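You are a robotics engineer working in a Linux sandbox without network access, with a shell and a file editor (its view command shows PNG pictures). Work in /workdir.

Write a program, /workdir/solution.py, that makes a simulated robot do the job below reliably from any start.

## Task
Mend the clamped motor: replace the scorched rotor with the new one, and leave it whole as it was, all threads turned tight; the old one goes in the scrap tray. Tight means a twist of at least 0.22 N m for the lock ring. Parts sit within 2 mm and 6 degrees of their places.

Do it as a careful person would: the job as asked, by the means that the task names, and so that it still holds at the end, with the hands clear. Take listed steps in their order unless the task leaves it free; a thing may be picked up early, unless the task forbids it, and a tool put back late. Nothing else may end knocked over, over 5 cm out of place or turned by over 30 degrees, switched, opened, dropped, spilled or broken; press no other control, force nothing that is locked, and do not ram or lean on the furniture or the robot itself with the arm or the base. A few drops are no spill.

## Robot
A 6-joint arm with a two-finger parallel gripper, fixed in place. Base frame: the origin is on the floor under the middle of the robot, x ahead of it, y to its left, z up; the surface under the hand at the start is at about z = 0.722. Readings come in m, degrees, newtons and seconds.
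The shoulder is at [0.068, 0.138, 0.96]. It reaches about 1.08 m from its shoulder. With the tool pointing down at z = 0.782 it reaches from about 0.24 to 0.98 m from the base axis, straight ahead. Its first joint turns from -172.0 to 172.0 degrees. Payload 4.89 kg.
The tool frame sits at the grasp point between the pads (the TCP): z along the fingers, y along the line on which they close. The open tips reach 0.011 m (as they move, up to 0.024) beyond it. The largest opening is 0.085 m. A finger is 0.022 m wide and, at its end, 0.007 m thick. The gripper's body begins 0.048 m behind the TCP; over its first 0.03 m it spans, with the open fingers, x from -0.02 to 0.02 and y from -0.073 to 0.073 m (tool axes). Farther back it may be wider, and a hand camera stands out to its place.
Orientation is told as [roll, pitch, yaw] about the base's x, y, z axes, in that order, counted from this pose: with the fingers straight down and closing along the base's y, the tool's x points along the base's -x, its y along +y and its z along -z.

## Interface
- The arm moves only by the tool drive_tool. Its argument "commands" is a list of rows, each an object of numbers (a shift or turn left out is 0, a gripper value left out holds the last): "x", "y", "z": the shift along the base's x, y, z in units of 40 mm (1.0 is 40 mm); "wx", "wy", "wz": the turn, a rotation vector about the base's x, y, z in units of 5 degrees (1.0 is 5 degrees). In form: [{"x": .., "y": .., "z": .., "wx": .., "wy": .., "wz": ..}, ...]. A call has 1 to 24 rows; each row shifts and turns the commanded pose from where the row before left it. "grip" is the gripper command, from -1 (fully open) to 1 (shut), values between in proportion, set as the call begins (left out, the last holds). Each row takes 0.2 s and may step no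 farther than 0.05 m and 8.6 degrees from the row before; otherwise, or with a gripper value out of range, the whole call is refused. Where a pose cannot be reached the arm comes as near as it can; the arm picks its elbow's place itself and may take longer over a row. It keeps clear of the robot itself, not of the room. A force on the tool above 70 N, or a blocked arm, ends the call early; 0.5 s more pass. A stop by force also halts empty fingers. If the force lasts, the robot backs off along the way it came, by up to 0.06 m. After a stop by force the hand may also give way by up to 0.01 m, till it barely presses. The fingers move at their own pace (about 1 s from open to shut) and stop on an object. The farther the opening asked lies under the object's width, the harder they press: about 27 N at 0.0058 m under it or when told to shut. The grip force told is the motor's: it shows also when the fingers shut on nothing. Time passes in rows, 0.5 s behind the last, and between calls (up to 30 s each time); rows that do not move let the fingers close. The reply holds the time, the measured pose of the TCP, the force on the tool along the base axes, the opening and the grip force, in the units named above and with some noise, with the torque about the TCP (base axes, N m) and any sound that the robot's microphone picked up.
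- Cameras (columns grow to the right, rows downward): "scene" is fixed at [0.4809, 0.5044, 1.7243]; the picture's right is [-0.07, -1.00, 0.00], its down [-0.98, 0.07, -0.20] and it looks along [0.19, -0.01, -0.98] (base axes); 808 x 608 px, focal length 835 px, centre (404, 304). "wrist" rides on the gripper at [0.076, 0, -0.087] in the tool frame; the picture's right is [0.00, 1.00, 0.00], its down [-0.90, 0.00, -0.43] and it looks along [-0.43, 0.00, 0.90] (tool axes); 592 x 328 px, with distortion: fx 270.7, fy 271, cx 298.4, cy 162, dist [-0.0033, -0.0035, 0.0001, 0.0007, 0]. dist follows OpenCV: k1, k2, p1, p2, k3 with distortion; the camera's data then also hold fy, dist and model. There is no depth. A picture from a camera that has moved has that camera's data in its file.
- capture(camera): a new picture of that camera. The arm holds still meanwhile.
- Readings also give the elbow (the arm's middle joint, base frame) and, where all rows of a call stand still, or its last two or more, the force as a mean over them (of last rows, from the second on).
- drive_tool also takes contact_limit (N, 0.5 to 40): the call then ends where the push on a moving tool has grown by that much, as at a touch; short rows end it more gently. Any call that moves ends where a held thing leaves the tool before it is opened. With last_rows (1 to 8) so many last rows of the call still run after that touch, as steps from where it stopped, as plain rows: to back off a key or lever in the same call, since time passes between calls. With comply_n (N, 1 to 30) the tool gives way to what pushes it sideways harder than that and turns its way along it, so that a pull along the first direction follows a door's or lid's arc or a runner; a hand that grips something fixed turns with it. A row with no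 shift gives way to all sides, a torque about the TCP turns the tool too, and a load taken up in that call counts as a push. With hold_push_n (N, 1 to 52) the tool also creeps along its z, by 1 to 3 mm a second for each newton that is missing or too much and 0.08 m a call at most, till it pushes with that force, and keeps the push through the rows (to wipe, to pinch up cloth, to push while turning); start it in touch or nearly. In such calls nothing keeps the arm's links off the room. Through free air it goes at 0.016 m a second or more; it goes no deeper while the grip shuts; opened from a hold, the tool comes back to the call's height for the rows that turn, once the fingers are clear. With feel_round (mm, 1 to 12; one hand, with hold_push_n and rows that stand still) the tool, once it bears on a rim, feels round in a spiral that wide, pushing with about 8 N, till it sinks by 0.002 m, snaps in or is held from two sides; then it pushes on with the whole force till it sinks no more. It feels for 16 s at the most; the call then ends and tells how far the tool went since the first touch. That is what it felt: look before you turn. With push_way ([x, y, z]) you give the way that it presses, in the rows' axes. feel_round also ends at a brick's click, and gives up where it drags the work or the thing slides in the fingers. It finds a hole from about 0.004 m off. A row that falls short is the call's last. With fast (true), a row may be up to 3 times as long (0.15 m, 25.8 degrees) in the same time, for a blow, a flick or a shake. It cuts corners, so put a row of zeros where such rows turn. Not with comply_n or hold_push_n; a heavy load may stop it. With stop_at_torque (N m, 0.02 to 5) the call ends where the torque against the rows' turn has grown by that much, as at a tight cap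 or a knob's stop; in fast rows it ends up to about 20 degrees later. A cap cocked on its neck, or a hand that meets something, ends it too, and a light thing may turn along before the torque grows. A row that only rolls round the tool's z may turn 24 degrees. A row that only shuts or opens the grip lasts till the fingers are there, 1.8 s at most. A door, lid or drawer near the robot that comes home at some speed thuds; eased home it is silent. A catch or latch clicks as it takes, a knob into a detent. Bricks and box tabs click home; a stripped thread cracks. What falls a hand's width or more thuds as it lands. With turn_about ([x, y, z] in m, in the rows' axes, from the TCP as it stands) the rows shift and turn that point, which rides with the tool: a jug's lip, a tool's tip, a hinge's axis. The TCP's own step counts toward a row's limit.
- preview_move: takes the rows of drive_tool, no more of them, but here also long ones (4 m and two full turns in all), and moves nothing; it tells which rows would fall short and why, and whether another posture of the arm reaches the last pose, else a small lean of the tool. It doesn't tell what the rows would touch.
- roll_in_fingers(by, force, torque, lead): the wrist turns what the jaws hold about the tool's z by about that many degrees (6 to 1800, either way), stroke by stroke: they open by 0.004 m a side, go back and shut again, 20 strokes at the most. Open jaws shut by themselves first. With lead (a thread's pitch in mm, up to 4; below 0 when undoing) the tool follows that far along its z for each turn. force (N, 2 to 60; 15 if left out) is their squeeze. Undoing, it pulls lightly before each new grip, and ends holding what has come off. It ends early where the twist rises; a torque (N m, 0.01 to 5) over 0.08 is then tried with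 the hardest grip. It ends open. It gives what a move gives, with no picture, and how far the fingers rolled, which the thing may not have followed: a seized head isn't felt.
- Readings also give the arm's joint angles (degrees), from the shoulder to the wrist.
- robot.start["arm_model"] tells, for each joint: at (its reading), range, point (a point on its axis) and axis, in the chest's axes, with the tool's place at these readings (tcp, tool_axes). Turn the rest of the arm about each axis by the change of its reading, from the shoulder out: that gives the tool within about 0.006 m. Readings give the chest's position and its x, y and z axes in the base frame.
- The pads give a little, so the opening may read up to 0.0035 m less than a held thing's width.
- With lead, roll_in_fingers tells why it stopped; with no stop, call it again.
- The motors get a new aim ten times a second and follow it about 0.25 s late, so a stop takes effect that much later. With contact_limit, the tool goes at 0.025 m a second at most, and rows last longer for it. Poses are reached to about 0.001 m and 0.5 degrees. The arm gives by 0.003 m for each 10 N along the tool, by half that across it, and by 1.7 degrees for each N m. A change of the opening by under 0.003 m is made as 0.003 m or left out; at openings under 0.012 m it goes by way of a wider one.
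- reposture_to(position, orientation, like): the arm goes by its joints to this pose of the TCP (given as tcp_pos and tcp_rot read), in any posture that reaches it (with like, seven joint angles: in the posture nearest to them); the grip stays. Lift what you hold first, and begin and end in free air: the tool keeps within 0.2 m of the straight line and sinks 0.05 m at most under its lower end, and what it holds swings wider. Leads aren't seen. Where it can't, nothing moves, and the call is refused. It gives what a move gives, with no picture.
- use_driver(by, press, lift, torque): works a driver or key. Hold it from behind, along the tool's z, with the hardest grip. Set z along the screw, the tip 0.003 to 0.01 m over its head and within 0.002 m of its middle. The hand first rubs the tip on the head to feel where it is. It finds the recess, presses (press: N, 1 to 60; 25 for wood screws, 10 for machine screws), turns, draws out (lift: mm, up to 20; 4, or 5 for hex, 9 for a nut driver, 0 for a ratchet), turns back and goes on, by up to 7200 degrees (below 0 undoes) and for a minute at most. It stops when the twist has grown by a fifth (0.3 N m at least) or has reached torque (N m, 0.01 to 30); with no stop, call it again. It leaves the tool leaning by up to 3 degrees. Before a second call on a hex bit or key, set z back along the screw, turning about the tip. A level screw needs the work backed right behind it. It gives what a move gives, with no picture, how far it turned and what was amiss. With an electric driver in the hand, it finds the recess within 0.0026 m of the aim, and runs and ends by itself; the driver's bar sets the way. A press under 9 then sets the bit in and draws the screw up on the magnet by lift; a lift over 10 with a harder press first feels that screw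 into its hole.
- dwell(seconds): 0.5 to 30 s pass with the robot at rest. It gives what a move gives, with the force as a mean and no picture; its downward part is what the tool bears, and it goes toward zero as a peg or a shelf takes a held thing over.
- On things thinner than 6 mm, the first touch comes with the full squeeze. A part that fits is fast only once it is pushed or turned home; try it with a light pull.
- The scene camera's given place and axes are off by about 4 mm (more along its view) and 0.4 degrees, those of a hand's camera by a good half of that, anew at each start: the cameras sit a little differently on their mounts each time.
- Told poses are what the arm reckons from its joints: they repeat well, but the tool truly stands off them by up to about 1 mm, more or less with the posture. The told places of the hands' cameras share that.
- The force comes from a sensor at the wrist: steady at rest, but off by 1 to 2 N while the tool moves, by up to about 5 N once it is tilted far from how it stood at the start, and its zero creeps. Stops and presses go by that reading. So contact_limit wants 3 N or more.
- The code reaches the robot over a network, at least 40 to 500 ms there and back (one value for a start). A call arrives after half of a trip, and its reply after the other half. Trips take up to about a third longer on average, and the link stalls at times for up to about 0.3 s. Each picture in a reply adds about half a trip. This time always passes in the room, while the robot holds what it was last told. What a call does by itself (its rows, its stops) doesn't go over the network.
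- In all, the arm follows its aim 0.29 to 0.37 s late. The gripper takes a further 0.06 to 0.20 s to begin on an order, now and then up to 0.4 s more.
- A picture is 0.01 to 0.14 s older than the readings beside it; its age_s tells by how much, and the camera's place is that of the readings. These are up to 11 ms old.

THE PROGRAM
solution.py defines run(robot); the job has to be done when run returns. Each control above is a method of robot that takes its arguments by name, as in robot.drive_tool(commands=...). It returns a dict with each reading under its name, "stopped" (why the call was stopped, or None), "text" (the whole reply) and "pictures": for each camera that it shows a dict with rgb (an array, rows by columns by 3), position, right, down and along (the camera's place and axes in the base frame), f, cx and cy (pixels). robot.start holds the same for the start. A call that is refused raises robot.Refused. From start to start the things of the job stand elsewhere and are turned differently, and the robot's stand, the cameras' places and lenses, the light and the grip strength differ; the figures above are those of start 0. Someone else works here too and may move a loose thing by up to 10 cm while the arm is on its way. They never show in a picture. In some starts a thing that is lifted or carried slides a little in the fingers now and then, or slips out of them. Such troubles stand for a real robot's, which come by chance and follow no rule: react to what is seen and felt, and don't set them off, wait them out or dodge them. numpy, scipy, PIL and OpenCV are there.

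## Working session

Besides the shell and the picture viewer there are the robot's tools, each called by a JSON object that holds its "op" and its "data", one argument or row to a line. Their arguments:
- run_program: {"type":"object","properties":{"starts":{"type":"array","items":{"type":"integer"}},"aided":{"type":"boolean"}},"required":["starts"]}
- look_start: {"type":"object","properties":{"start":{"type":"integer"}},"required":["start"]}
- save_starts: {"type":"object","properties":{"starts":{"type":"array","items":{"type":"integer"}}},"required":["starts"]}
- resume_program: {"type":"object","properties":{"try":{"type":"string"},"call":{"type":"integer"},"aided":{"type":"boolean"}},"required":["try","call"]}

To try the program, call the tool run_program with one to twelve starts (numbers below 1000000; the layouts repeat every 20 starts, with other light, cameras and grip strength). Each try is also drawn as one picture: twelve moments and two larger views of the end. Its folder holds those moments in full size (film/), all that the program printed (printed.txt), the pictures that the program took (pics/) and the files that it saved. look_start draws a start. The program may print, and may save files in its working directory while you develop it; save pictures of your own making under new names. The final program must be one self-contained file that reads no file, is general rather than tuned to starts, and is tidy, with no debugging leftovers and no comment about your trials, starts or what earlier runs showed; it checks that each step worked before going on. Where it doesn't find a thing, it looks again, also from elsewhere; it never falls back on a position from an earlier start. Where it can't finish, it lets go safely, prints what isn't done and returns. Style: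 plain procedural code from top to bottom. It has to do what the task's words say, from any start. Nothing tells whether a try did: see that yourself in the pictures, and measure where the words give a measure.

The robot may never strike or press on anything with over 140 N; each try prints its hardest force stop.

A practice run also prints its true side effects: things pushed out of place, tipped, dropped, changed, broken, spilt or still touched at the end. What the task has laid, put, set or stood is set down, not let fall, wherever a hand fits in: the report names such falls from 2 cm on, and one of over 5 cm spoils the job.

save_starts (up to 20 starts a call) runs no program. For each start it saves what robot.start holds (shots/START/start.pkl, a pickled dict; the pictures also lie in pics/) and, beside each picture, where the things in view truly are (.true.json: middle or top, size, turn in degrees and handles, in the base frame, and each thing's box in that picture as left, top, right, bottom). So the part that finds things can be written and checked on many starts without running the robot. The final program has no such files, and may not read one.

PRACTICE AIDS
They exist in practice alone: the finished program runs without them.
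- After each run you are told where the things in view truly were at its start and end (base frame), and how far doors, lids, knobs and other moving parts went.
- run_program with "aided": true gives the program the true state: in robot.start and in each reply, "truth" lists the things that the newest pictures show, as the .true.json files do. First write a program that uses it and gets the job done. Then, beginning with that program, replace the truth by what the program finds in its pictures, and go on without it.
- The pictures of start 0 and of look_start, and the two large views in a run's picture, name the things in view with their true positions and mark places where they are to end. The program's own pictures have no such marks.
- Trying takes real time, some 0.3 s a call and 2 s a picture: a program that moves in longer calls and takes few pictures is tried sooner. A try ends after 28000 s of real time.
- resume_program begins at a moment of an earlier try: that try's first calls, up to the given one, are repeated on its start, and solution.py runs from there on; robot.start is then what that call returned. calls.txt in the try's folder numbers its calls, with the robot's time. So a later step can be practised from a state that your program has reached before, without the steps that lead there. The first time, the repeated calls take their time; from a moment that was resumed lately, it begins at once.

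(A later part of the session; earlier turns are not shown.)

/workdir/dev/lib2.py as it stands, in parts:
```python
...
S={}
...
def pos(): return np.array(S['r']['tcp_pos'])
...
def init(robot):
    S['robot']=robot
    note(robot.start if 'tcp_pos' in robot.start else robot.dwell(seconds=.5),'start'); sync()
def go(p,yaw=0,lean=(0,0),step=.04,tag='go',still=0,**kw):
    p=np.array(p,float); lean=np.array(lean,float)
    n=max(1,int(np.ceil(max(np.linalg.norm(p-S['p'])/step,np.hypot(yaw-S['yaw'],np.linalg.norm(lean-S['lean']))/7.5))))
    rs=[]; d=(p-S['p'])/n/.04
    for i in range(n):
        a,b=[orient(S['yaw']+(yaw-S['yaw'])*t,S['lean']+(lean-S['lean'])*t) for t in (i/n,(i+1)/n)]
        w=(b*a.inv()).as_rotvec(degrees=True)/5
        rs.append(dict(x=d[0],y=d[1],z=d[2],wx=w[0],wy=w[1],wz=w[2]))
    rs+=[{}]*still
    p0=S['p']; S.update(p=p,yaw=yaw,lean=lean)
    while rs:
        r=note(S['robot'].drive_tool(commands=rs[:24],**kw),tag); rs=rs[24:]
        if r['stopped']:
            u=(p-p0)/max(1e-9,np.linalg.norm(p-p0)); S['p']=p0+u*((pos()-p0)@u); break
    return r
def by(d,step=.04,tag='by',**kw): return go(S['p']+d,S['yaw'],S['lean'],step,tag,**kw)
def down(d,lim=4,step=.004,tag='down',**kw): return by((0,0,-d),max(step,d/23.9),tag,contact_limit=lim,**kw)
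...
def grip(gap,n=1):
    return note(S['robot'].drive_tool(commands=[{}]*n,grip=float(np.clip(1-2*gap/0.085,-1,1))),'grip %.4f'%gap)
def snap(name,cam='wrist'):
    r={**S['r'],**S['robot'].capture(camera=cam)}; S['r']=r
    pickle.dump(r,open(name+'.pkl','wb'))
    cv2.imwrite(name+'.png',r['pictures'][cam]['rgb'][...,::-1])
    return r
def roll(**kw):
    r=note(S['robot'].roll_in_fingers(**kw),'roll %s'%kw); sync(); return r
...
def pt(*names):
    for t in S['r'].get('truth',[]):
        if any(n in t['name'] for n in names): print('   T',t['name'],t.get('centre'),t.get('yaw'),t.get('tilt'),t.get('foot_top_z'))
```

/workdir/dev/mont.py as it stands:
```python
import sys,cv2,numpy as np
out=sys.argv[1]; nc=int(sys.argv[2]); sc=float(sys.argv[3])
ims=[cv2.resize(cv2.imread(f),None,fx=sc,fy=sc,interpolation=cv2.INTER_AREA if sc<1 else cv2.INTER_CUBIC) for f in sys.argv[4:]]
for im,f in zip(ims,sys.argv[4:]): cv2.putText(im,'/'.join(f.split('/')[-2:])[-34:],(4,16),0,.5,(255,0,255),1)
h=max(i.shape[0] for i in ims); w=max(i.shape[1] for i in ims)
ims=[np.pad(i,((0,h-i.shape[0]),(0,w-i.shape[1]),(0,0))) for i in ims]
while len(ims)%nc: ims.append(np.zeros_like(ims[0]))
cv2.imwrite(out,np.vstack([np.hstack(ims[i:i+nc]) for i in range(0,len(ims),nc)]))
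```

```bash
cd /workdir/runs/010_start0; cut -c1-190 printed.txt; python3 /workdir/dev/mont.py /workdir/v.png 3 1 h1.png h3.png h4.png h5.png h6.png h8.png i2.png i4.png i6.png
```

```text
start t=209.3 [0.6842, 0.4497, 0.8501] [-0.2, -0.1, -0.1] F [0.3, -0.3, 0.1] T [0.02, 0.04, 0.01] gap 0.0299 0.1 j7 25.9 
go t=210.3 [0.6852, 0.4505, 0.8797] [-0.1, 0.0, -0.1] F [0.2, 0.5, -0.5] T [-0.05, 0.03, 0.0] gap 0.0299 0.2 j7 25.8 
go t=212.5 [0.6763, 0.4504, 0.8765] [0.2, -44.9, 0.1] F [1.1, 0.2, 1.0] T [-0.01, 0.15, 0.02] gap 0.0299 0.0 j7 24.6 
go t=215.8 [0.6762, 0.4505, 0.8264] [0.1, -45.0, 0.2] F [0.3, 0.8, 1.2] T [-0.08, 0.12, -0.04] gap 0.0299 0.1 j7 24.5 
grip 0.0050 t=217.5 [0.6761, 0.4504, 0.8265] [0.2, -45.0, 0.1] F [0.47, 0.66, 1.35] T [-0.04, 0.15, -0.01] gap 0.016 26.4 j7 24.6 
by t=221.2 [0.6756, 0.4504, 0.9268] [0.1, -45.0, 0.2] F [0.6, 0.3, -0.8] T [-0.03, 0.09, -0.01] gap 0.016 26.8 j7 24.6 
   T scorched rotor [0.685, 0.45, 0.884] -90.0 0 [0.832, 0.936]
go t=227.5 [0.6881, 0.6363, 0.9011] [0.3, 45.1, 165.4] F [-0.5, 0.2, -1.0] T [0.01, 0.01, 0.02] gap 0.016 27.1 j7 -127.9 
   T scorched rotor [0.73, 0.625, 0.893] 76.0 90 [0.883, 0.903]
go t=229.5 [0.6877, 0.6367, 0.7815] [0.1, 45.1, 165.3] F [-0.6, 0.6, -1.6] T [-0.03, -0.02, 0.0] gap 0.016 26.7 j7 -127.9 
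   T scorched rotor [0.729, 0.626, 0.773] 76.0 89 [0.762, 0.784]
down t=232.9 [0.6878, 0.6363, 0.7505] [0.1, 45.0, 165.3] F [-0.9, 1.1, 0.9] T [-0.01, 0.04, -0.02] gap 0.016 26.6 j7 -127.9 ['stopped in row 11: the force on the tool changed by as much ']
   T scorched rotor [0.729, 0.625, 0.742] 76.0 89 [0.731, 0.753]
   T scrap tray None -105.0 None None
   T scrap tray [0.729, 0.626, 0.734] -105.0 0 [0.722, 0.746]
grip 0.0300 t=234.5 [0.6879, 0.6363, 0.7505] [0.1, 45.0, 165.3] F [-0.71, 0.67, 0.91] T [-0.01, 0.01, 0.0] gap 0.0299 0.0 j7 -127.9 
   T scorched rotor [0.734, 0.633, 0.736] 77.0 90 [0.721, 0.75]
   T scrap tray None -105.0 None None
   T scrap tray [0.729, 0.626, 0.734] -105.0 0 [0.722, 0.746]
by t=236.8 [0.6877, 0.6362, 0.8003] [0.1, 45.0, 165.3] F [-0.5, -0.2, 0.3] T [0.04, -0.03, 0.04] gap 0.0299 0.0 j7 -127.9 
   T scorched rotor [0.734, 0.633, 0.736] 77.0 90 [0.721, 0.75]
   T scrap tray None -105.0 None None
   T scrap tray [0.729, 0.626, 0.734] -105.0 0 [0.722, 0.746]
go t=238.5 [0.6879, 0.6362, 0.8996] [0.2, 45.0, 165.4] F [0.3, -0.2, 0.5] T [0.04, 0.05, 0.04] gap 0.0299 0.0 j7 -127.9 
go t=243.9 [0.7631, 0.3141, 0.9296] [0.1, 0.0, 0.1] F [0.1, 0.3, -0.2] T [-0.05, 0.02, 0.02] gap 0.0299 0.1 j7 13.9 
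go t=245.1 [0.7638, 0.3143, 0.8607] [0.0, 0.0, 0.2] F [0.2, -0.5, -0.6] T [0.05, 0.02, 0.01] gap 0.0299 0.1 j7 13.8 
trim t=246.3 [0.7647, 0.3153, 0.8592] [0.0, 0.0, 0.2] F [-0.5, -0.3, -0.6] T [0.02, -0.08, 0.01] gap 0.0299 0.1 j7 13.9 
trim t=247.3 [0.7647, 0.3152, 0.8592] [0.0, 0.0, 0.2] F [-0.7, -0.5, -0.4] T [0.05, -0.1, 0.01] gap 0.0299 0.0 j7 13.9 
trim t=248.3 [0.7647, 0.3152, 0.8592] [0.1, 0.0, 0.2] F [-0.8, -0.4, -0.5] T [0.04, -0.11, 0.01] gap 0.0299 0.1 j7 13.9 
trim t=249.3 [0.7647, 0.3142, 0.8594] [0.1, 0.0, 0.2] F [-0.3, -0.2, -0.9] T [0.0, -0.05, 0.03] gap 0.0299 0.1 j7 13.8 
trim t=250.3 [0.7656, 0.3153, 0.8594] [0.0, 0.0, 0.2] F [-0.1, 0.0, -0.5] T [-0.03, -0.02, 0.01] gap 0.0299 0.1 j7 13.9 
trim t=251.3 [0.7648, 0.3155, 0.8593] [0.1, 0.0, 0.2] F [-0.1, -0.1, -0.6] T [0.0, -0.02, 0.01] gap 0.0299 0.0 j7 13.9 
go t=253.9 [0.763, 0.3155, 0.8193] [0.0, 0.0, 0.2] F [-0.7, 0.6, -0.1] T [-0.11, -0.11, 0.01] gap 0.0299 0.2 j7 13.9 
grip 0.0050 t=255.6 [0.763, 0.3154, 0.8194] [0.1, 0.0, 0.2] F [-0.8, 0.45, 0.04] T [-0.09, -0.11, 0.02] gap 0.016 26.4 j7 13.9 
by t=258.9 [0.7628, 0.3154, 0.8587] [0.1, 0.0, 0.2] F [0.6, -1.0, -1.6] T [0.13, 0.08, 0.01] gap 0.016 26.8 j7 13.9 
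by t=261.1 [0.763, 0.315, 0.9285] [0.0, 0.0, 0.2] F [1.5, 0.1, -2.1] T [-0.02, 0.21, 0.0] gap 0.016 26.5 j7 13.9 
   T new rotor [0.765, 0.315, 0.888] -90.0 0 [0.836, 0.94]
go t=263.8 [0.6839, 0.4494, 0.929] [0.0, 0.0, 0.2] F [0.0, -0.2, -1.1] T [0.01, 0.01, 0.0] gap 0.016 26.8 j7 25.5 
go t=265.6 [0.6831, 0.4504, 0.8989] [0.0, 0.0, 0.2] F [0.2, 0.0, -1.2] T [-0.01, 0.01, 0.02] gap 0.016 26.9 j7 25.6 
trim t=266.6 [0.6842, 0.4504, 0.899] [0.0, 0.0, 0.2] F [0.3, 0.2, -1.2] T [-0.04, 0.05, 0.02] gap 0.016 26.7 j7 25.6 
trim t=267.6 [0.6852, 0.4495, 0.8996] [0.0, 0.0, 0.2] F [0.0, -0.1, -2.1] T [0.0, 0.01, 0.02] gap 0.016 27.3 j7 25.5 
trim t=268.6 [0.685, 0.4502, 0.8987] [0.0, 0.0, 0.2] F [-0.1, -0.6, -1.5] T [0.06, -0.01, 0.01] gap 0.016 26.9 j7 25.5 
   T new rotor [0.687, 0.45, 0.858] -90.0 0 [0.806, 0.91]
down t=273.8 [0.6843, 0.4501, 0.8298] [0.0, 0.0, 0.2] F [-1.0, 0.4, -1.9] T [-0.04, -0.05, 0.01] gap 0.016 27.2 j7 25.5 ['stopped in row 20: the force on the tool changed by as much ']
   T new rotor [0.686, 0.45, 0.789] -90.0 1 [0.737, 0.841]
grip 0.0300 t=275.5 [0.6852, 0.45, 0.8297] [0.0, 0.0, 0.2] F [-0.55, 0.02, -0.81] T [-0.03, -0.05, 0.01] gap 0.0299 0.1 j7 25.5 
by t=276.7 [0.6851, 0.4501, 0.8701] [0.1, -0.1, 0.2] F [0.1, -0.2, -0.4] T [0.01, 0.02, 0.01] gap 0.0299 0.0 j7 25.5 
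   T new rotor [0.685, 0.45, 0.784] -90.0 0 [0.732, 0.836]
```

View /workdir/v.png

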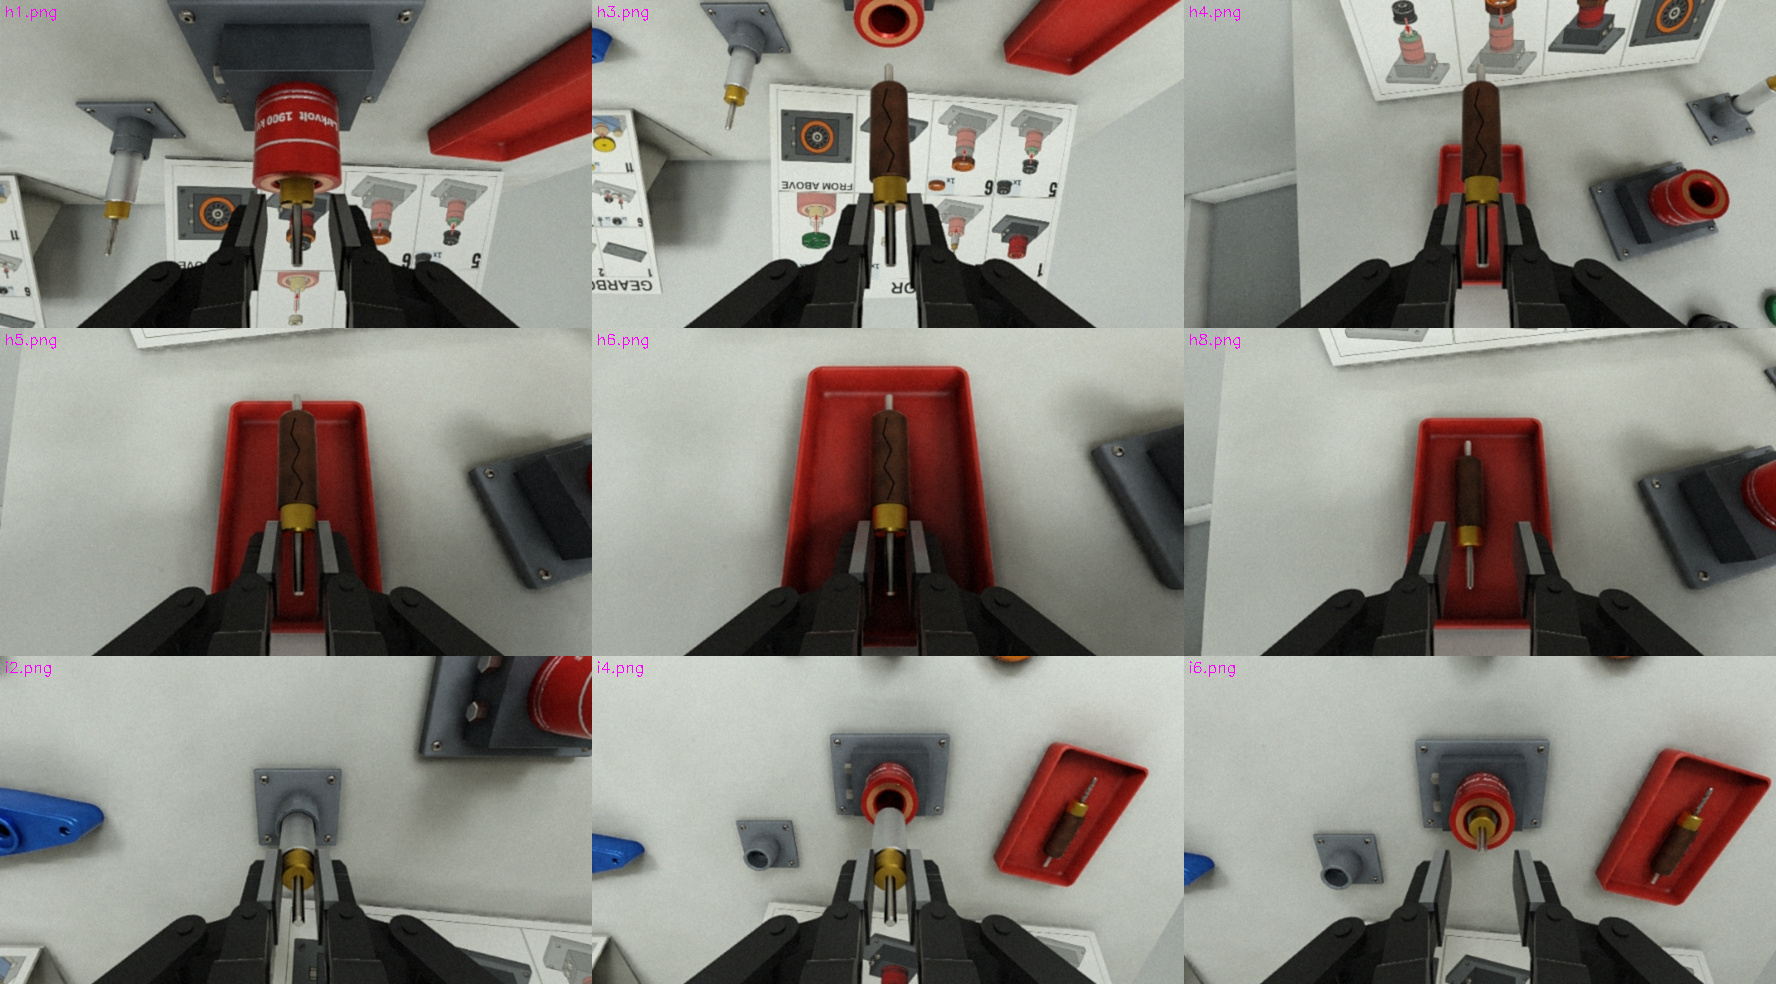

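```bash
cd /workdir; python3 - <<'E'
s=open('dev/lib2.py').read()
s=s.replace("""S['p']=p0+u*((pos()-p0)@u); break
    return r""","""S['p']=pos(); return r
    if not kw: S['p']=S['p']+.4*(pos()-S['p'])
    return r""")
open('dev/lib2.py','w').write(s)
E
cat > dev/e9.py <<'E'
def run(robot):
    init(robot)
    M=np.array([.685,.45]); 
    go([*M,.88]); go([.5004,.41,.88]); go([.5004,.41,.77]); go([.5004,.41,.7475],step=.005); grip(0); by((0,0,.01));go([.5,.41,.88]); pt('spacer')
    go([*M,.88]); go([*M,.866],step=.005); snap('j'); pt('spacer','new')
    for k,o in enumerate([(0,0),(.0005,0),(.001,0),(.0015,0),(0,.001),(0,.0015),(0,.002),(-.001,0),(-.002,0),(0,-.003)]):
        go([*(M+o),.868],step=.005); go([*(M+o),.8645],step=.002)
        print('OFFSET',o,np.round((pos()[:2]-M)*1e3,1))
        down(.03,lim=3,step=.002); snap('j%d'%k); pt('spacer','new')
        go([*S['p'][:2],.868],step=.005)
E
cat dev/lib2.py dev/e9.py > solution.py; tail -1 runs/010_start0/calls.txt
```

```text
144 276.9 s capture
```

{"op": "resume_program", "data": {
  "try": "runs/010_start0",
  "call": 143,
  "aided": true
}}

```text
start 0: the program ran to its end; ended at 360 s after 60 calls; force stops 0; side effects: mo spacer is still touched; picture: runs/011_start0/film.png
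truly, at the start (base frame, m): new rotor middle [0.765, 0.315, 0.778], turned -90.0 degrees; end bell middle [0.685, 0.45, 0.812], turned -90.0 degrees; lock ring middle [0.685, 0.45, 0.799], turned -90.0 degrees; scorched rotor middle [0.685, 0.45, 0.784], turned -90.0 degrees; scrap tray top [0.729, 0.626, 0.726], turned -105.0 degrees; small red bearing middle [0.63, 0.075, 0.726], turned -90.0 degrees; spur retainer middle [0.66, 0.133, 0.729], turned -90.0 degrees; small red bearing middle [0.63, 0.017, 0.726], turned -90.0 degrees; large blue bearing middle [0.69, 0.075, 0.726], turned -90.0 degrees; large blue bearing middle [0.69, 0.017, 0.726], turned -90.0 degrees; gearbox cover middle [0.77, 0.085, 0.737], turned -90.0 degrees
truly, at the end (base frame, m): new rotor middle [0.685, 0.45, 0.784], turned -90.0 degrees; rotor spacer middle [0.685, 0.447, 0.846], turned -90.0 degrees; sensor ring middle [0.561, 0.37, 0.726], turned -89.0 degrees; end bell middle [0.56, 0.45, 0.734], turned -90.0 degrees; lock ring middle [0.561, 0.55, 0.729], turned -90.0 degrees; scorched rotor middle [0.734, 0.633, 0.736], turned 77.0 degrees; scrap tray top [0.729, 0.626, 0.726], turned -105.0 degrees; scrap tray middle [0.729, 0.626, 0.734], turned -105.0 degrees; motor leaflet middle [0.965, 0.498, 0.855], turned -97.0 degrees; gearbox cover middle [0.77, 0.085, 0.737], turned -90.0 degrees
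2. ]
down t=343.3 [0.6856, 0.4521, 0.8617] [0.0, 0.0, 0.2] F [0.5, -0.9, 0.1] T [0.11, 0.07, 0.03] gap 0.0139 26.6 j7 25.6 ['stopped in row 4: the force on the tool changed by as much a']
   T new rotor [0.685, 0.45, 0.784] -90.0 0 [0.732, 0.836]
   T rotor spacer [0.685, 0.452, 0.84] -90.0 0 [0.836, 0.844]
go t=344.8 [0.6857, 0.4521, 0.8679] [0.0, 0.0, 0.2] F [-0.2, -0.3, -1.0] T [0.03, -0.04, 0.01] gap 0.0139 26.8 j7 25.6 
go t=345.8 [0.6834, 0.4502, 0.8681] [0.0, 0.0, 0.2] F [-0.2, -0.1, -0.6] T [-0.01, -0.02, 0.01] gap 0.0139 27.3 j7 25.6 
go t=347.0 [0.6834, 0.4502, 0.8636] [0.0, 0.0, 0.2] F [0.2, -0.1, -0.7] T [0.01, 0.03, 0.03] gap 0.0139 26.4 j7 25.6 
OFFSET (-0.001, 0) [-1.6  0.2]
down t=348.4 [0.6835, 0.4504, 0.8616] [0.0, 0.0, 0.2] F [-0.4, -0.5, -0.5] T [0.04, -0.05, 0.03] gap 0.0139 26.0 j7 25.6 ['stopped in row 4: the force on the tool changed by as much a']
   T new rotor [0.685, 0.45, 0.784] -90.0 0 [0.732, 0.836]
   T rotor spacer [0.683, 0.45, 0.84] -90.0 0 [0.836, 0.844]
go t=349.8 [0.6836, 0.4494, 0.8678] [0.0, 0.0, 0.2] F [0.4, -0.4, -0.9] T [0.04, 0.05, 0.01] gap 0.0139 27.3 j7 25.5 
go t=350.8 [0.6836, 0.4495, 0.8676] [0.0, 0.0, 0.2] F [0.2, -0.4, -0.8] T [0.03, 0.02, 0.0] gap 0.0139 27.2 j7 25.5 
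go t=352.0 [0.6835, 0.4506, 0.8647] [0.0, 0.0, 0.2] F [0.4, -0.8, -0.7] T [0.09, 0.06, 0.03] gap 0.0139 26.6 j7 25.6 
OFFSET (-0.002, 0) [-1.5  0.6]
down t=353.5 [0.6835, 0.4501, 0.8616] [0.0, 0.0, 0.2] F [0.1, 0.1, 0.1] T [-0.06, 0.02, 0.03] gap 0.0139 27.3 j7 25.6 ['stopped in row 4: the force on the tool changed by as much a']
   T new rotor [0.685, 0.45, 0.784] -90.0 0 [0.732, 0.836]
   T rotor spacer [0.683, 0.45, 0.84] -90.0 0 [0.836, 0.844]
go t=355.0 [0.6834, 0.4502, 0.8677] [0.0, 0.0, 0.2] F [-0.7, -0.4, -0.9] T [0.04, -0.1, 0.01] gap 0.0139 26.7 j7 25.6 
go t=356.0 [0.6842, 0.447, 0.8677] [0.0, 0.0, 0.2] F [0.4, -0.5, 0.5] T [0.05, 0.07, 0.02] gap 0.0139 26.7 j7 25.3 
go t=357.1 [0.6855, 0.447, 0.8644] [0.0, 0.0, 0.2] F [0.0, -0.5, -0.4] T [0.05, 0.01, 0.03] gap 0.0139 26.7 j7 25.3 
OFFSET (0, -0.003) [ 0.5 -3. ]
down t=358.6 [0.6854, 0.4473, 0.8616] [0.0, 0.0, 0.2] F [-0.4, -0.1, 0.4] T [-0.02, -0.06, 0.03] gap 0.0139 26.4 j7 25.3 ['stopped in row 4: the force on the tool changed by as much a']
   T new rotor [0.685, 0.45, 0.784] -90.0 0 [0.732, 0.836]
   T rotor spacer [0.685, 0.447, 0.84] -90.0 0 [0.836, 0.844]
go t=360.0 [0.6854, 0.4471, 0.8679] [0.0, 0.0, 0.2] F [0.4, -1.0, -1.1] T [0.12, 0.05, 0.01] gap 0.0139 26.8 j7 25.3
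```

```bash
cd /workdir/runs/011_start0; grep -E "^(OFF|down|grip|   T)" printed.txt | cut -c1-150
```

```text
grip 0.0000 t=284.2 [0.5007, 0.4104, 0.7476] [0.0, 0.0, 0.2] F [0.34, 0.02, 0.22] T [0.01, 0.04, 0.02] gap 0.0139 26.9 j7 29.9 
   T rotor spacer [0.499, 0.41, 0.858] -90.0 0 [0.854, 0.862]
   T new rotor [0.685, 0.45, 0.784] -90.0 0 [0.732, 0.836]
   T rotor spacer [0.685, 0.45, 0.845] -90.0 0 [0.841, 0.849]
OFFSET (0, 0) [0.4 0.2]
down t=296.7 [0.6855, 0.4502, 0.8356] [0.0, 0.0, 0.2] F [-1.1, -0.3, 0.2] T [0.01, -0.15, 0.02] gap 0.0139 26.8 j7 25.5 ['stopped in row 16: the force
   T new rotor [0.685, 0.45, 0.784] -90.0 0 [0.732, 0.836]
   T rotor spacer [0.685, 0.45, 0.814] -90.0 0 [0.81, 0.818]
OFFSET (0.0005, 0) [0.5 0.1]
down t=305.4 [0.6853, 0.4496, 0.8356] [0.1, 0.0, 0.2] F [-0.2, 0.2, 1.8] T [0.03, -0.05, 0.02] gap 0.0139 26.8 j7 25.5 
   T new rotor [0.685, 0.45, 0.784] -90.0 0 [0.732, 0.836]
   T rotor spacer [0.685, 0.45, 0.814] -90.0 0 [0.81, 0.818]
OFFSET (0.001, 0) [1.  0.6]
down t=314.2 [0.686, 0.4501, 0.8358] [0.0, 0.0, 0.2] F [-0.4, -0.7, 0.3] T [0.07, -0.06, 0.02] gap 0.0139 27.3 j7 25.5 ['stopped in row 16: the force 
   T new rotor [0.685, 0.45, 0.784] -90.0 0 [0.732, 0.836]
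   T rotor spacer [0.685, 0.45, 0.814] -90.0 0 [0.81, 0.818]
OFFSET (0.0015, 0) [1.7 0.1]
down t=322.9 [0.6861, 0.4504, 0.8356] [0.0, 0.0, 0.2] F [0.0, -0.4, -0.2] T [0.04, 0.03, 0.02] gap 0.0139 26.4 j7 25.5 ['stopped in row 16: the force 
   T new rotor [0.685, 0.45, 0.784] -90.0 0 [0.732, 0.836]
   T rotor spacer [0.685, 0.45, 0.814] -90.0 0 [0.81, 0.818]
OFFSET (0, 0.001) [-0.1  1.3]
down t=331.9 [0.6854, 0.451, 0.8358] [0.0, 0.0, 0.2] F [0.3, -0.5, 0.4] T [0.01, 0.03, 0.03] gap 0.0139 26.7 j7 25.6 ['stopped in row 16: the force on
   T new rotor [0.685, 0.45, 0.784] -90.0 0 [0.732, 0.836]
   T rotor spacer [0.685, 0.451, 0.814] -90.0 0 [0.81, 0.818]
OFFSET (0, 0.0015) [-0.7  1.7]
down t=338.1 [0.6844, 0.452, 0.8616] [0.0, 0.0, 0.2] F [-0.5, 0.4, 0.3] T [-0.07, -0.06, 0.04] gap 0.0139 27.2 j7 25.7 ['stopped in row 4: the force o
   T new rotor [0.685, 0.45, 0.784] -90.0 0 [0.732, 0.836]
   T rotor spacer [0.684, 0.452, 0.84] -90.0 0 [0.836, 0.844]
OFFSET (0, 0.002) [0.5 2. ]
down t=343.3 [0.6856, 0.4521, 0.8617] [0.0, 0.0, 0.2] F [0.5, -0.9, 0.1] T [0.11, 0.07, 0.03] gap 0.0139 26.6 j7 25.6 ['stopped in row 4: the force on
   T new rotor [0.685, 0.45, 0.784] -90.0 0 [0.732, 0.836]
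   T rotor spacer [0.685, 0.452, 0.84] -90.0 0 [0.836, 0.844]
OFFSET (-0.001, 0) [-1.6  0.2]
down t=348.4 [0.6835, 0.4504, 0.8616] [0.0, 0.0, 0.2] F [-0.4, -0.5, -0.5] T [0.04, -0.05, 0.03] gap 0.0139 26.0 j7 25.6 ['stopped in row 4: the force
   T new rotor [0.685, 0.45, 0.784] -90.0 0 [0.732, 0.836]
   T rotor spacer [0.683, 0.45, 0.84] -90.0 0 [0.836, 0.844]
OFFSET (-0.002, 0) [-1.5  0.6]
down t=353.5 [0.6835, 0.4501, 0.8616] [0.0, 0.0, 0.2] F [0.1, 0.1, 0.1] T [-0.06, 0.02, 0.03] gap 0.0139 27.3 j7 25.6 ['stopped in row 4: the force on
   T new rotor [0.685, 0.45, 0.784] -90.0 0 [0.732, 0.836]
   T rotor spacer [0.683, 0.45, 0.84] -90.0 0 [0.836, 0.844]
OFFSET (0, -0.003) [ 0.5 -3. ]
down t=358.6 [0.6854, 0.4473, 0.8616] [0.0, 0.0, 0.2] F [-0.4, -0.1, 0.4] T [-0.02, -0.06, 0.03] gap 0.0139 26.4 j7 25.3 ['stopped in row 4: the force
   T new rotor [0.685, 0.45, 0.784] -90.0 0 [0.732, 0.836]
   T rotor spacer [0.685, 0.447, 0.84] -90.0 0 [0.836, 0.844]
```

```bash
cd /workdir; cat > dev/e10.py <<'E'
def run(robot):
    init(robot)
    M=np.array([.685,.45]); 
    go([*M,.866],step=.005); down(.035,lim=3,step=.002); grip(.026); by((0,0,.04),step=.01); snap('k0'); pt('spacer','new')
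    def trial(name,z0,depth,offs):
        for k,o in enumerate(offs):
            go([*(M+o),z0+.003],step=.005); go([*(M+o),z0],step=.002)
            print('OFFSET',name,o,np.round((pos()[:2]-M)*1e3,1))
            down(depth,lim=4,step=.002); snap(name+'%d'%k); pt(name)
            if k<len(offs)-1: go([*S['p'][:2],z0+.003],step=.005)
    offs=[(.001,0),(.002,0),(0,.0015),(0,-.003),(0,0)]
    go([*M,.88]); go([.5605,.37,.88]); grip(.045); go([.5605,.37,.77]); go([.5605,.37,.7462],step=.005); grip(0); by((0,0,.01)); go([.56,.37,.88]); snap('k1'); pt('sensor')
    go([*M,.88]); trial('sensor',.863,.045,offs); grip(.045); by((0,0,.04),step=.01); snap('k2'); pt('sensor','spacer','new')
    go([*M,.88]); go([.5605,.45,.88]); grip(.06); go([.5605,.45,.78]); go([.5605,.45,.7525],step=.005); grip(0); by((0,0,.01)); go([.56,.45,.88]); snap('k3'); pt('bell')
    go([*M,.88]); trial('bell',.870,.045,offs); grip(.055); by((0,0,.04),step=.01); snap('k4'); pt('bell','sensor','spacer','new')
    go([*M,.88]); go([.5607,.55,.88]); grip(.07); go([.5607,.55,.78]); go([.5607,.55,.7445],step=.005); grip(0); by((0,0,.01)); go([.56,.55,.88]); snap('k5'); pt('lock')
    go([*M,.88]); trial('lock',.850,.04,offs)
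    for i in range(3):
        r=roll(by=1800,force=15,lead=1.0,torque=.35); print(r['text']); snap('l%d'%i); pt('lock','bell')
        if r['stopped']: break
    by((0,0,.06),step=.01); snap('k6'); pt('lock','bell','new')
E
cat dev/lib2.py dev/e10.py > solution.py; tail -1 runs/011_start0/calls.txt
```

```text
203 360.0 s drive_tool
```

{"op": "resume_program", "data": {
  "try": "runs/011_start0",
  "call": 203,
  "aided": true
}}

```text
start 0: the program ran to its end; ended at 639 s after 119 calls; force stops 0; side effects: none; picture: runs/012_start0/film.png
truly, at the start (base frame, m): new rotor middle [0.765, 0.315, 0.778], turned -90.0 degrees; end bell middle [0.685, 0.45, 0.812], turned -90.0 degrees; lock ring middle [0.685, 0.45, 0.799], turned -90.0 degrees; scorched rotor middle [0.685, 0.45, 0.784], turned -90.0 degrees; scrap tray top [0.729, 0.626, 0.726], turned -105.0 degrees; small red bearing middle [0.63, 0.075, 0.726], turned -90.0 degrees; spur retainer middle [0.66, 0.133, 0.729], turned -90.0 degrees; small red bearing middle [0.63, 0.017, 0.726], turned -90.0 degrees; large blue bearing middle [0.69, 0.075, 0.726], turned -90.0 degrees; large blue bearing middle [0.69, 0.017, 0.726], turned -90.0 degrees; gearbox cover middle [0.77, 0.085, 0.737], turned -90.0 degrees
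truly, at the end (base frame, m): new rotor middle [0.685, 0.45, 0.784], turned -90.0 degrees; end bell middle [0.685, 0.45, 0.812], turned -90.0 degrees; lock ring middle [0.685, 0.45, 0.799], turned -118.0 degrees; scorched rotor middle [0.734, 0.633, 0.736], turned 77.0 degrees; scrap tray top [0.729, 0.626, 0.726], turned -105.0 degrees; scrap tray middle [0.729, 0.626, 0.734], turned -105.0 degrees; motor leaflet middle [0.965, 0.498, 0.855], turned -97.0 degrees; gearbox cover middle [0.77, 0.085, 0.737], turned -90.0 degrees
T [-0.03, -0.01, 0.01] gap 0.052 27.3 j7 25.9 
go t=540.3 [0.6849, 0.4494, 0.8533] [0.0, 0.2, -0.3] F [0.0, 0.0, -1.2] T [-0.02, -0.01, 0.01] gap 0.052 26.8 j7 26.0 
go t=541.4 [0.6848, 0.4495, 0.8502] [0.0, 0.2, -0.3] F [0.2, -0.2, -0.4] T [0.01, 0.02, 0.02] gap 0.052 26.7 j7 26.0 
OFFSET lock (0, 0) [-0.2 -0.5]
down t=546.1 [0.6849, 0.45, 0.8163] [0.0, 0.2, -0.3] F [0.3, 1.3, 0.3] T [-0.18, 0.04, 0.02] gap 0.052 26.8 j7 26.1 ['stopped in row 20: the force on the tool changed by as much ']
   T lock ring [0.685, 0.45, 0.802] -90.0 0 [0.795, 0.81]
roll {'by': 1800, 'force': 15, 'lead': 1.0, 'torque': 0.35} t=611.1 [0.6846, 0.4503, 0.8153] [0.6, 0.0, -130.3] F [-0.14, -0.26, -0.08] T [0.03, 0.0, 0.01] gap 0.0653 0.0 j7 156.2 ['fingers rolled: 1030.0', 'strokes: 7']
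time_s: 611.1
tcp_pos: [0.6846, 0.4503, 0.8153]
tcp_rot: [0.6, 0.0, -130.3]
wrist_force: [0.0, -0.3, -0.1]
mean force: [-0.14, -0.26, -0.08]
ft_torque: [0.03, 0.0, 0.01]
finger_gap: 0.0653
finger_force: 0.0
joint angles: [25.9, 47.7, 0.0, 71.2, 119.2, 90.6, 156.2]
elbow: [0.3401, 0.1439, 1.2459]
chest position: [0.0, -0.0, 0.9599]
chest axes: [[1.0, 0.0, 0.0], [0.0, 1.0, 0.0], [0.0, 0.0, 1.0]]
fingers rolled: 1030.0
strokes: 7
   T end bell [0.685, 0.45, 0.812] -90.0 0 [0.8, 0.824]
   T lock ring [0.685, 0.45, 0.799] -40.0 0 [0.792, 0.807]
roll {'by': 1800, 'force': 15, 'lead': 1.0, 'torque': 0.35} t=636.3 [0.6845, 0.4504, 0.8154] [0.1, -0.5, -64.1] F [0.41, 0.09, -0.11] T [0.0, 0.07, 0.02] gap 0.0656 0.1 j7 90.0 ['fingers rolled: 100.0', 'strokes: 3', 'stopped: the twist at the wrist rose to the torque asked for']
time_s: 636.3
tcp_pos: [0.6845, 0.4504, 0.8154]
tcp_rot: [0.1, -0.5, -64.1]
wrist_force: [0.4, -0.1, -0.2]
mean force: [0.41, 0.09, -0.11]
ft_torque: [0.0, 0.07, 0.02]
finger_gap: 0.0656
finger_force: 0.1
joint angles: [25.9, 47.7, 0.0, 71.0, 118.9, 90.5, 90.0]
elbow: [0.3401, 0.1439, 1.2459]
chest position: [0.0, -0.0, 0.9599]
chest axes: [[1.0, 0.0, 0.0], [0.0, 1.0, 0.0], [0.0, 0.0, 1.0]]
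fingers rolled: 100.0
strokes: 3
stopped: the twist at the wrist rose to the torque asked for
   T end bell [0.685, 0.45, 0.812] -90.0 0 [0.8, 0.824]
   T lock ring [0.685, 0.45, 0.799] -118.0 0 [0.792, 0.807]
by t=638.6 [0.6847, 0.4502, 0.8753] [0.2, -0.5, -64.1] F [0.2, 0.6, -0.4] T [-0.1, 0.03, 0.01] gap 0.0656 0.2 j7 90.0 
   T new rotor [0.685, 0.45, 0.784] -90.0 0 [0.732, 0.836]
   T end bell [0.685, 0.45, 0.812] -90.0 0 [0.8, 0.824]
   T lock ring [0.685, 0.45, 0.799] -118.0 0 [0.792, 0.807]
```

```bash
cd /workdir/runs/012_start0; grep -E "^(OFF|down|   T)" printed.txt | cut -c1-120 | head -70
```

```text
down t=365.4 [0.6852, 0.4502, 0.8356] [0.0, 0.0, -0.3] F [0.2, -0.2, 0.0] T [0.02, 0.0, 0.02] gap 0.0139 26.8 j7 26.0 ['
   T new rotor [0.685, 0.45, 0.784] -90.0 0 [0.732, 0.836]
   T rotor spacer [0.685, 0.45, 0.814] -91.0 0 [0.81, 0.818]
   T sensor ring [0.56, 0.37, 0.86] -89.0 0 [0.855, 0.864]
OFFSET sensor (0.001, 0) [1.  0.4]
down t=389.7 [0.686, 0.4503, 0.825] [0.1, -0.1, -0.3] F [-0.2, -0.2, 0.2] T [0.0, -0.01, 0.03] gap 0.0316 26.6 j7 26.0 [
   T sensor ring [0.686, 0.45, 0.805] -89.0 0 [0.8, 0.809]
OFFSET sensor (0.002, 0) [2.8 0.2]
down t=398.9 [0.6867, 0.4497, 0.8331] [0.1, -0.1, -0.3] F [-0.2, 0.2, -0.1] T [-0.05, -0.01, 0.01] gap 0.0316 27.2 j7 25
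   T sensor ring [0.687, 0.45, 0.813] -89.0 0 [0.808, 0.818]
OFFSET sensor (0, 0.0015) [-0.1  2.1]
down t=408.7 [0.6848, 0.4519, 0.8246] [0.1, -0.1, -0.3] F [0.1, -0.8, 0.3] T [0.05, 0.01, 0.03] gap 0.0316 26.5 j7 26.2 
   T sensor ring [0.685, 0.452, 0.805] -89.0 0 [0.8, 0.809]
OFFSET sensor (0, -0.003) [ 0.2 -3.5]
down t=417.1 [0.6854, 0.4471, 0.8425] [0.1, -0.1, -0.3] F [0.0, -0.3, 0.9] T [0.04, -0.02, 0.01] gap 0.0316 26.8 j7 25.8
   T sensor ring [0.686, 0.447, 0.822] -89.0 0 [0.818, 0.827]
OFFSET sensor (0, 0) [ 0.  -0.8]
down t=426.4 [0.685, 0.4496, 0.8247] [0.1, -0.1, -0.3] F [0.5, 0.0, 0.3] T [-0.01, 0.05, 0.02] gap 0.0316 26.6 j7 26.0 [
   T sensor ring [0.686, 0.45, 0.805] -89.0 0 [0.8, 0.809]
   T new rotor [0.685, 0.45, 0.784] -90.0 0 [0.732, 0.836]
   T rotor spacer [0.685, 0.45, 0.814] -89.0 0 [0.81, 0.818]
   T sensor ring [0.686, 0.45, 0.804] -89.0 0 [0.8, 0.809]
   T end bell [0.559, 0.45, 0.862] -90.0 0 [0.85, 0.874]
OFFSET bell (0.001, 0) [0.9 0.3]
down t=450.6 [0.686, 0.4503, 0.8302] [0.1, -0.1, -0.3] F [-0.3, -0.4, -0.1] T [0.02, -0.03, 0.03] gap 0.0371 27.1 j7 26.
   T end bell [0.685, 0.45, 0.812] -90.0 0 [0.8, 0.824]
OFFSET bell (0.002, 0) [2.6 0.1]
down t=460.9 [0.6871, 0.4498, 0.8304] [0.1, -0.1, -0.3] F [-0.1, -0.1, 0.1] T [-0.03, -0.01, 0.03] gap 0.0371 26.8 j7 25
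   T end bell [0.686, 0.45, 0.812] -90.0 0 [0.8, 0.824]
OFFSET bell (0, 0.0015) [-0.1  2.2]
down t=471.1 [0.6856, 0.4515, 0.8304] [0.1, -0.1, -0.3] F [-0.3, -0.2, 0.4] T [-0.01, -0.03, 0.03] gap 0.0371 26.9 j7 26
   T end bell [0.685, 0.451, 0.812] -90.0 0 [0.8, 0.824]
OFFSET bell (0, -0.003) [-0.2 -2.7]
down t=479.6 [0.6852, 0.4478, 0.8472] [0.1, -0.1, -0.3] F [0.0, -0.4, 0.2] T [0.01, -0.02, 0.03] gap 0.0371 26.1 j7 25.8
   T end bell [0.685, 0.448, 0.829] -90.0 0 [0.817, 0.841]
OFFSET bell (0, 0) [-0.1 -0.5]
down t=489.3 [0.685, 0.4497, 0.8303] [0.1, -0.1, -0.3] F [-0.3, -0.2, 1.1] T [0.03, -0.05, 0.04] gap 0.0371 26.8 j7 26.0
   T end bell [0.684, 0.45, 0.812] -90.0 0 [0.8, 0.824]
   T new rotor [0.685, 0.45, 0.784] -90.0 0 [0.732, 0.836]
   T rotor spacer [0.685, 0.45, 0.814] -89.0 0 [0.81, 0.818]
   T sensor ring [0.684, 0.45, 0.804] -90.0 0 [0.8, 0.809]
   T end bell [0.685, 0.45, 0.812] -90.0 0 [0.8, 0.824]
   T lock ring [0.56, 0.551, 0.866] -90.0 0 [0.858, 0.873]
OFFSET lock (0.001, 0) [1.2 0.3]
down t=514.4 [0.6856, 0.4503, 0.833] [0.0, 0.2, -0.3] F [-0.1, -0.6, -0.6] T [0.06, -0.02, 0.0] gap 0.052 26.4 j7 26.0 [
   T lock ring [0.686, 0.45, 0.819] -90.0 1 [0.811, 0.827]
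OFFSET lock (0.002, 0) [ 2.3 -0.5]
down t=521.6 [0.687, 0.4493, 0.8337] [0.0, 0.2, -0.3] F [-0.3, -0.1, -0.3] T [-0.01, -0.04, 0.02] gap 0.052 27.0 j7 25.9
   T lock ring [0.687, 0.449, 0.82] -90.0 4 [0.81, 0.829]
OFFSET lock (0, 0.0015) [0.3 1.5]
down t=530.0 [0.6858, 0.4512, 0.8209] [0.0, 0.2, -0.3] F [1.3, -1.6, -1.3] T [-0.01, 0.04, 0.03] gap 0.052 26.3 j7 26.1 
   T lock ring [0.686, 0.451, 0.807] -90.0 4 [0.798, 0.816]
OFFSET lock (0, -0.003) [-0.4 -2.3]
down t=537.4 [0.6851, 0.4475, 0.8344] [0.0, 0.2, -0.3] F [-0.1, -0.3, -0.9] T [0.03, -0.01, 0.03] gap 0.052 26.7 j7 25.9
   T lock ring [0.685, 0.447, 0.821] -90.0 1 [0.813, 0.829]
OFFSET lock (0, 0) [-0.2 -0.5]
down t=546.1 [0.6849, 0.45, 0.8163] [0.0, 0.2, -0.3] F [0.3, 1.3, 0.3] T [-0.18, 0.04, 0.02] gap 0.052 26.8 j7 26.1 ['st
   T lock ring [0.685, 0.45, 0.802] -90.0 0 [0.795, 0.81]
   T end bell [0.685, 0.45, 0.812] -90.0 0 [0.8, 0.824]
   T lock ring [0.685, 0.45, 0.799] -40.0 0 [0.792, 0.807]
   T end bell [0.685, 0.45, 0.812] -90.0 0 [0.8, 0.824]
   T lock ring [0.685, 0.45, 0.799] -118.0 0 [0.792, 0.807]
   T new rotor [0.685, 0.45, 0.784] -90.0 0 [0.732, 0.836]
   T end bell [0.685, 0.45, 0.812] -90.0 0 [0.8, 0.824]
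   T lock ring [0.685, 0.45, 0.799] -118.0 0 [0.792, 0.807]
```

```bash
cd /workdir; cat > dev/e11.py <<'E'
def run(robot):
    init(robot)
    M=np.array([.685,.45]); 
    go([*M,1.0]); go([*M,.86]); grip(.065); go([*M,.812],step=.01); grip(0)
    def turn(d):
        r=robot.drive_tool(commands=[dict(wz=d/5),{},{}]); S['r']=r
        t=[t for t in robot.capture(camera='wrist')['truth'] if t['name']=='lock ring'][0]
        print(r['tcp_rot'][2],r['ft_torque'],t['yaw'],t['centre'][2],r['stopped'],[l for l in r['text'].split('\n') if 'sound' in l or 'hear' in l])
    for i in range(12): turn(4)
    print('back')
    for i in range(26): turn(-4)
    print('undo')
    for i in range(8): turn(4)
E
cat dev/lib2.py dev/e11.py > solution.py
```

```text
(no output)
```

{"op": "run_program", "data": {
  "starts": [0],
  "aided": true
}}

```text
start 0: the program ran to its end; ended at 91 s after 97 calls; force stops 0; side effects: mo lock is still touched; picture: runs/013_start0/film.png
truly, at the start (base frame, m): new rotor middle [0.765, 0.315, 0.778], turned -90.0 degrees; end bell middle [0.685, 0.45, 0.812], turned -90.0 degrees; lock ring middle [0.685, 0.45, 0.799], turned -90.0 degrees; scorched rotor middle [0.685, 0.45, 0.784], turned -90.0 degrees; scrap tray top [0.729, 0.626, 0.726], turned -105.0 degrees; small red bearing middle [0.63, 0.075, 0.726], turned -90.0 degrees; spur retainer middle [0.66, 0.133, 0.729], turned -90.0 degrees; small red bearing middle [0.63, 0.017, 0.726], turned -90.0 degrees; large blue bearing middle [0.69, 0.075, 0.726], turned -90.0 degrees; large blue bearing middle [0.69, 0.017, 0.726], turned -90.0 degrees; gearbox cover middle [0.77, 0.085, 0.737], turned -90.0 degrees
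truly, at the end (base frame, m): new rotor middle [0.765, 0.315, 0.778], turned -90.0 degrees; end bell middle [0.685, 0.45, 0.812], turned -90.0 degrees; lock ring middle [0.685, 0.45, 0.799], turned -82.0 degrees; scorched rotor middle [0.685, 0.45, 0.784], turned -90.0 degrees; scrap tray top [0.729, 0.626, 0.726], turned -105.0 degrees; scrap tray middle [0.729, 0.626, 0.734], turned -105.0 degrees; motor leaflet middle [0.965, 0.498, 0.855], turned -97.0 degrees; gearbox cover middle [0.77, 0.085, 0.737], turned -90.0 degrees; large blue bearing middle [0.69, 0.075, 0.726], turned -90.0 degrees; large blue bearing middle [0.69, 0.017, 0.726], turned -90.0 degrees; small red bearing middle [0.63, 0.017, 0.726], turned -90.0 degrees
7 25.7 
grip 0.0650 t=6.5 [0.6858, 0.4493, 0.8609] [0.0, 0.0, 0.0] F [1.21, -0.21, 0.34] T [0.03, 0.15, 0.02] gap 0.0653 0.0 j7 25.7 
go t=8.3 [0.6845, 0.4498, 0.8116] [-0.1, 0.1, 0.0] F [-0.4, 0.0, 0.0] T [-0.02, -0.05, 0.0] gap 0.0653 0.0 j7 25.7 
grip 0.0000 t=11.2 [0.6845, 0.4502, 0.8121] [0.0, 0.0, 0.0] F [-0.02, 0.0, 0.32] T [-0.03, 0.07, -0.01] gap 0.052 26.3 j7 25.7 
3.9 [0.03, 0.08, -0.1] -86.0 0.799 None []
8.1 [0.09, 0.03, -0.02] -82.0 0.799 None []
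12.1 [0.16, 0.09, -0.03] -78.0 0.799 None []
15.9 [0.22, -0.04, -0.03] -74.0 0.799 None []
19.8 [-0.09, -0.22, 0.04] -70.0 0.799 None []
24.1 [-0.25, -0.15, -0.01] -66.0 0.799 None []
27.8 [-0.1, -0.14, 0.03] -62.0 0.799 None []
31.8 [0.13, 0.09, -0.03] -58.0 0.799 None []
36.0 [0.22, 0.18, -0.04] -54.0 0.799 None []
39.9 [-0.17, -0.24, 0.04] -50.0 0.799 None []
44.1 [0.11, 0.17, -0.02] -46.0 0.799 None []
47.6 [-0.01, 0.02, -0.02] -42.0 0.799 None []
back
44.0 [-0.11, -0.05, 0.03] -46.0 0.799 None []
40.3 [-0.08, -0.07, 0.04] -50.0 0.799 None []
35.9 [0.14, 0.09, -0.03] -54.0 0.799 None []
32.2 [-0.05, -0.03, -0.01] -58.0 0.799 None []
28.2 [-0.27, -0.11, 0.03] -62.0 0.799 None []
24.3 [-0.26, -0.18, 0.04] -66.0 0.799 None []
19.9 [-0.31, -0.11, 0.05] -70.0 0.799 None []
16.0 [0.05, -0.02, -0.03] -74.0 0.799 None []
12.2 [-0.36, -0.03, 0.03] -78.0 0.799 None []
8.1 [0.05, -0.08, 0.05] -82.0 0.799 None []
3.9 [0.03, -0.07, 0.07] -86.0 0.799 None []
0.2 [-0.02, 0.09, 0.07] -90.0 0.799 None []
-3.8 [-0.07, 0.01, 0.2] -94.0 0.799 None []
-7.6 [-0.08, -0.06, 0.27] -97.0 0.799 None []
-11.3 [0.01, 0.05, 0.23] -99.0 0.799 None []
-15.8 [0.02, -0.05, 0.1] -99.0 0.799 None []
-19.6 [-0.05, 0.03, 0.26] -99.0 0.799 None []
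-23.5 [0.01, 0.06, 0.24] -103.0 0.799 None []
-27.2 [0.14, -0.13, 0.43] -106.0 0.799 None []
-31.2 [0.2, -0.04, 0.49] -109.0 0.799 None []
-34.9 [-0.03, -0.05, 0.67] -112.0 0.799 None []
-39.2 [-0.17, 0.07, 0.44] -112.0 0.799 None []
-43.5 [-0.19, 0.28, 0.27] -113.0 0.799 None []
-47.5 [-0.12, 0.12, 0.17] -113.0 0.799 None []
-52.0 [-0.17, 0.11, 0.0] -113.0 0.799 None []
-55.6 [0.3, -0.3, 0.14] -113.0 0.799 None []
undo
-52.9 [0.19, -0.27, -0.4] -110.0 0.799 None []
-48.5 [-0.16, 0.14, -0.39] -106.0 0.799 None []
-44.4 [-0.17, 0.27, -0.28] -102.0 0.799 None []
-40.3 [0.17, -0.18, -0.16] -98.0 0.799 None []
-36.2 [-0.21, 0.12, -0.16] -94.0 0.799 None []
-32.1 [0.05, -0.14, -0.12] -90.0 0.799 None []
-28.1 [-0.01, -0.07, -0.1] -86.0 0.799 None []
-24.1 [-0.11, 0.19, -0.04] -82.0 0.799 None []
```

```bash
cd /workdir/runs/013_start0; cut -c1-120 printed.txt | head -14
```

```text
start t=0.0 [0.5501, 0.1057, 1.0373] [0.0, 0.0, 0.0] F [0.0, 0.0, 0.0] T [0.0, 0.0, 0.0] gap 0.0853 0.0 j7 -3.3 
go t=3.6 [0.6854, 0.4493, 1.0004] [0.0, 0.0, 0.0] F [-0.6, 0.1, 0.0] T [-0.03, -0.09, -0.01] gap 0.0853 0.0 j7 25.7 
go t=5.2 [0.6859, 0.4493, 0.8611] [-0.1, 0.1, 0.0] F [1.2, 0.1, 0.6] T [-0.04, 0.17, 0.0] gap 0.0853 0.0 j7 25.7 
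grip 0.0650 t=6.5 [0.6858, 0.4493, 0.8609] [0.0, 0.0, 0.0] F [1.21, -0.21, 0.34] T [0.03, 0.15, 0.02] gap 0.0653 0.0 j7 
go t=8.3 [0.6845, 0.4498, 0.8116] [-0.1, 0.1, 0.0] F [-0.4, 0.0, 0.0] T [-0.02, -0.05, 0.0] gap 0.0653 0.0 j7 25.7 
grip 0.0000 t=11.2 [0.6845, 0.4502, 0.8121] [0.0, 0.0, 0.0] F [-0.02, 0.0, 0.32] T [-0.03, 0.07, -0.01] gap 0.052 26.3 j
3.9 [0.03, 0.08, -0.1] -86.0 0.799 None []
8.1 [0.09, 0.03, -0.02] -82.0 0.799 None []
12.1 [0.16, 0.09, -0.03] -78.0 0.799 None []
15.9 [0.22, -0.04, -0.03] -74.0 0.799 None []
19.8 [-0.09, -0.22, 0.04] -70.0 0.799 None []
24.1 [-0.25, -0.15, -0.01] -66.0 0.799 None []
27.8 [-0.1, -0.14, 0.03] -62.0 0.799 None []
31.8 [0.13, 0.09, -0.03] -58.0 0.799 None []
```

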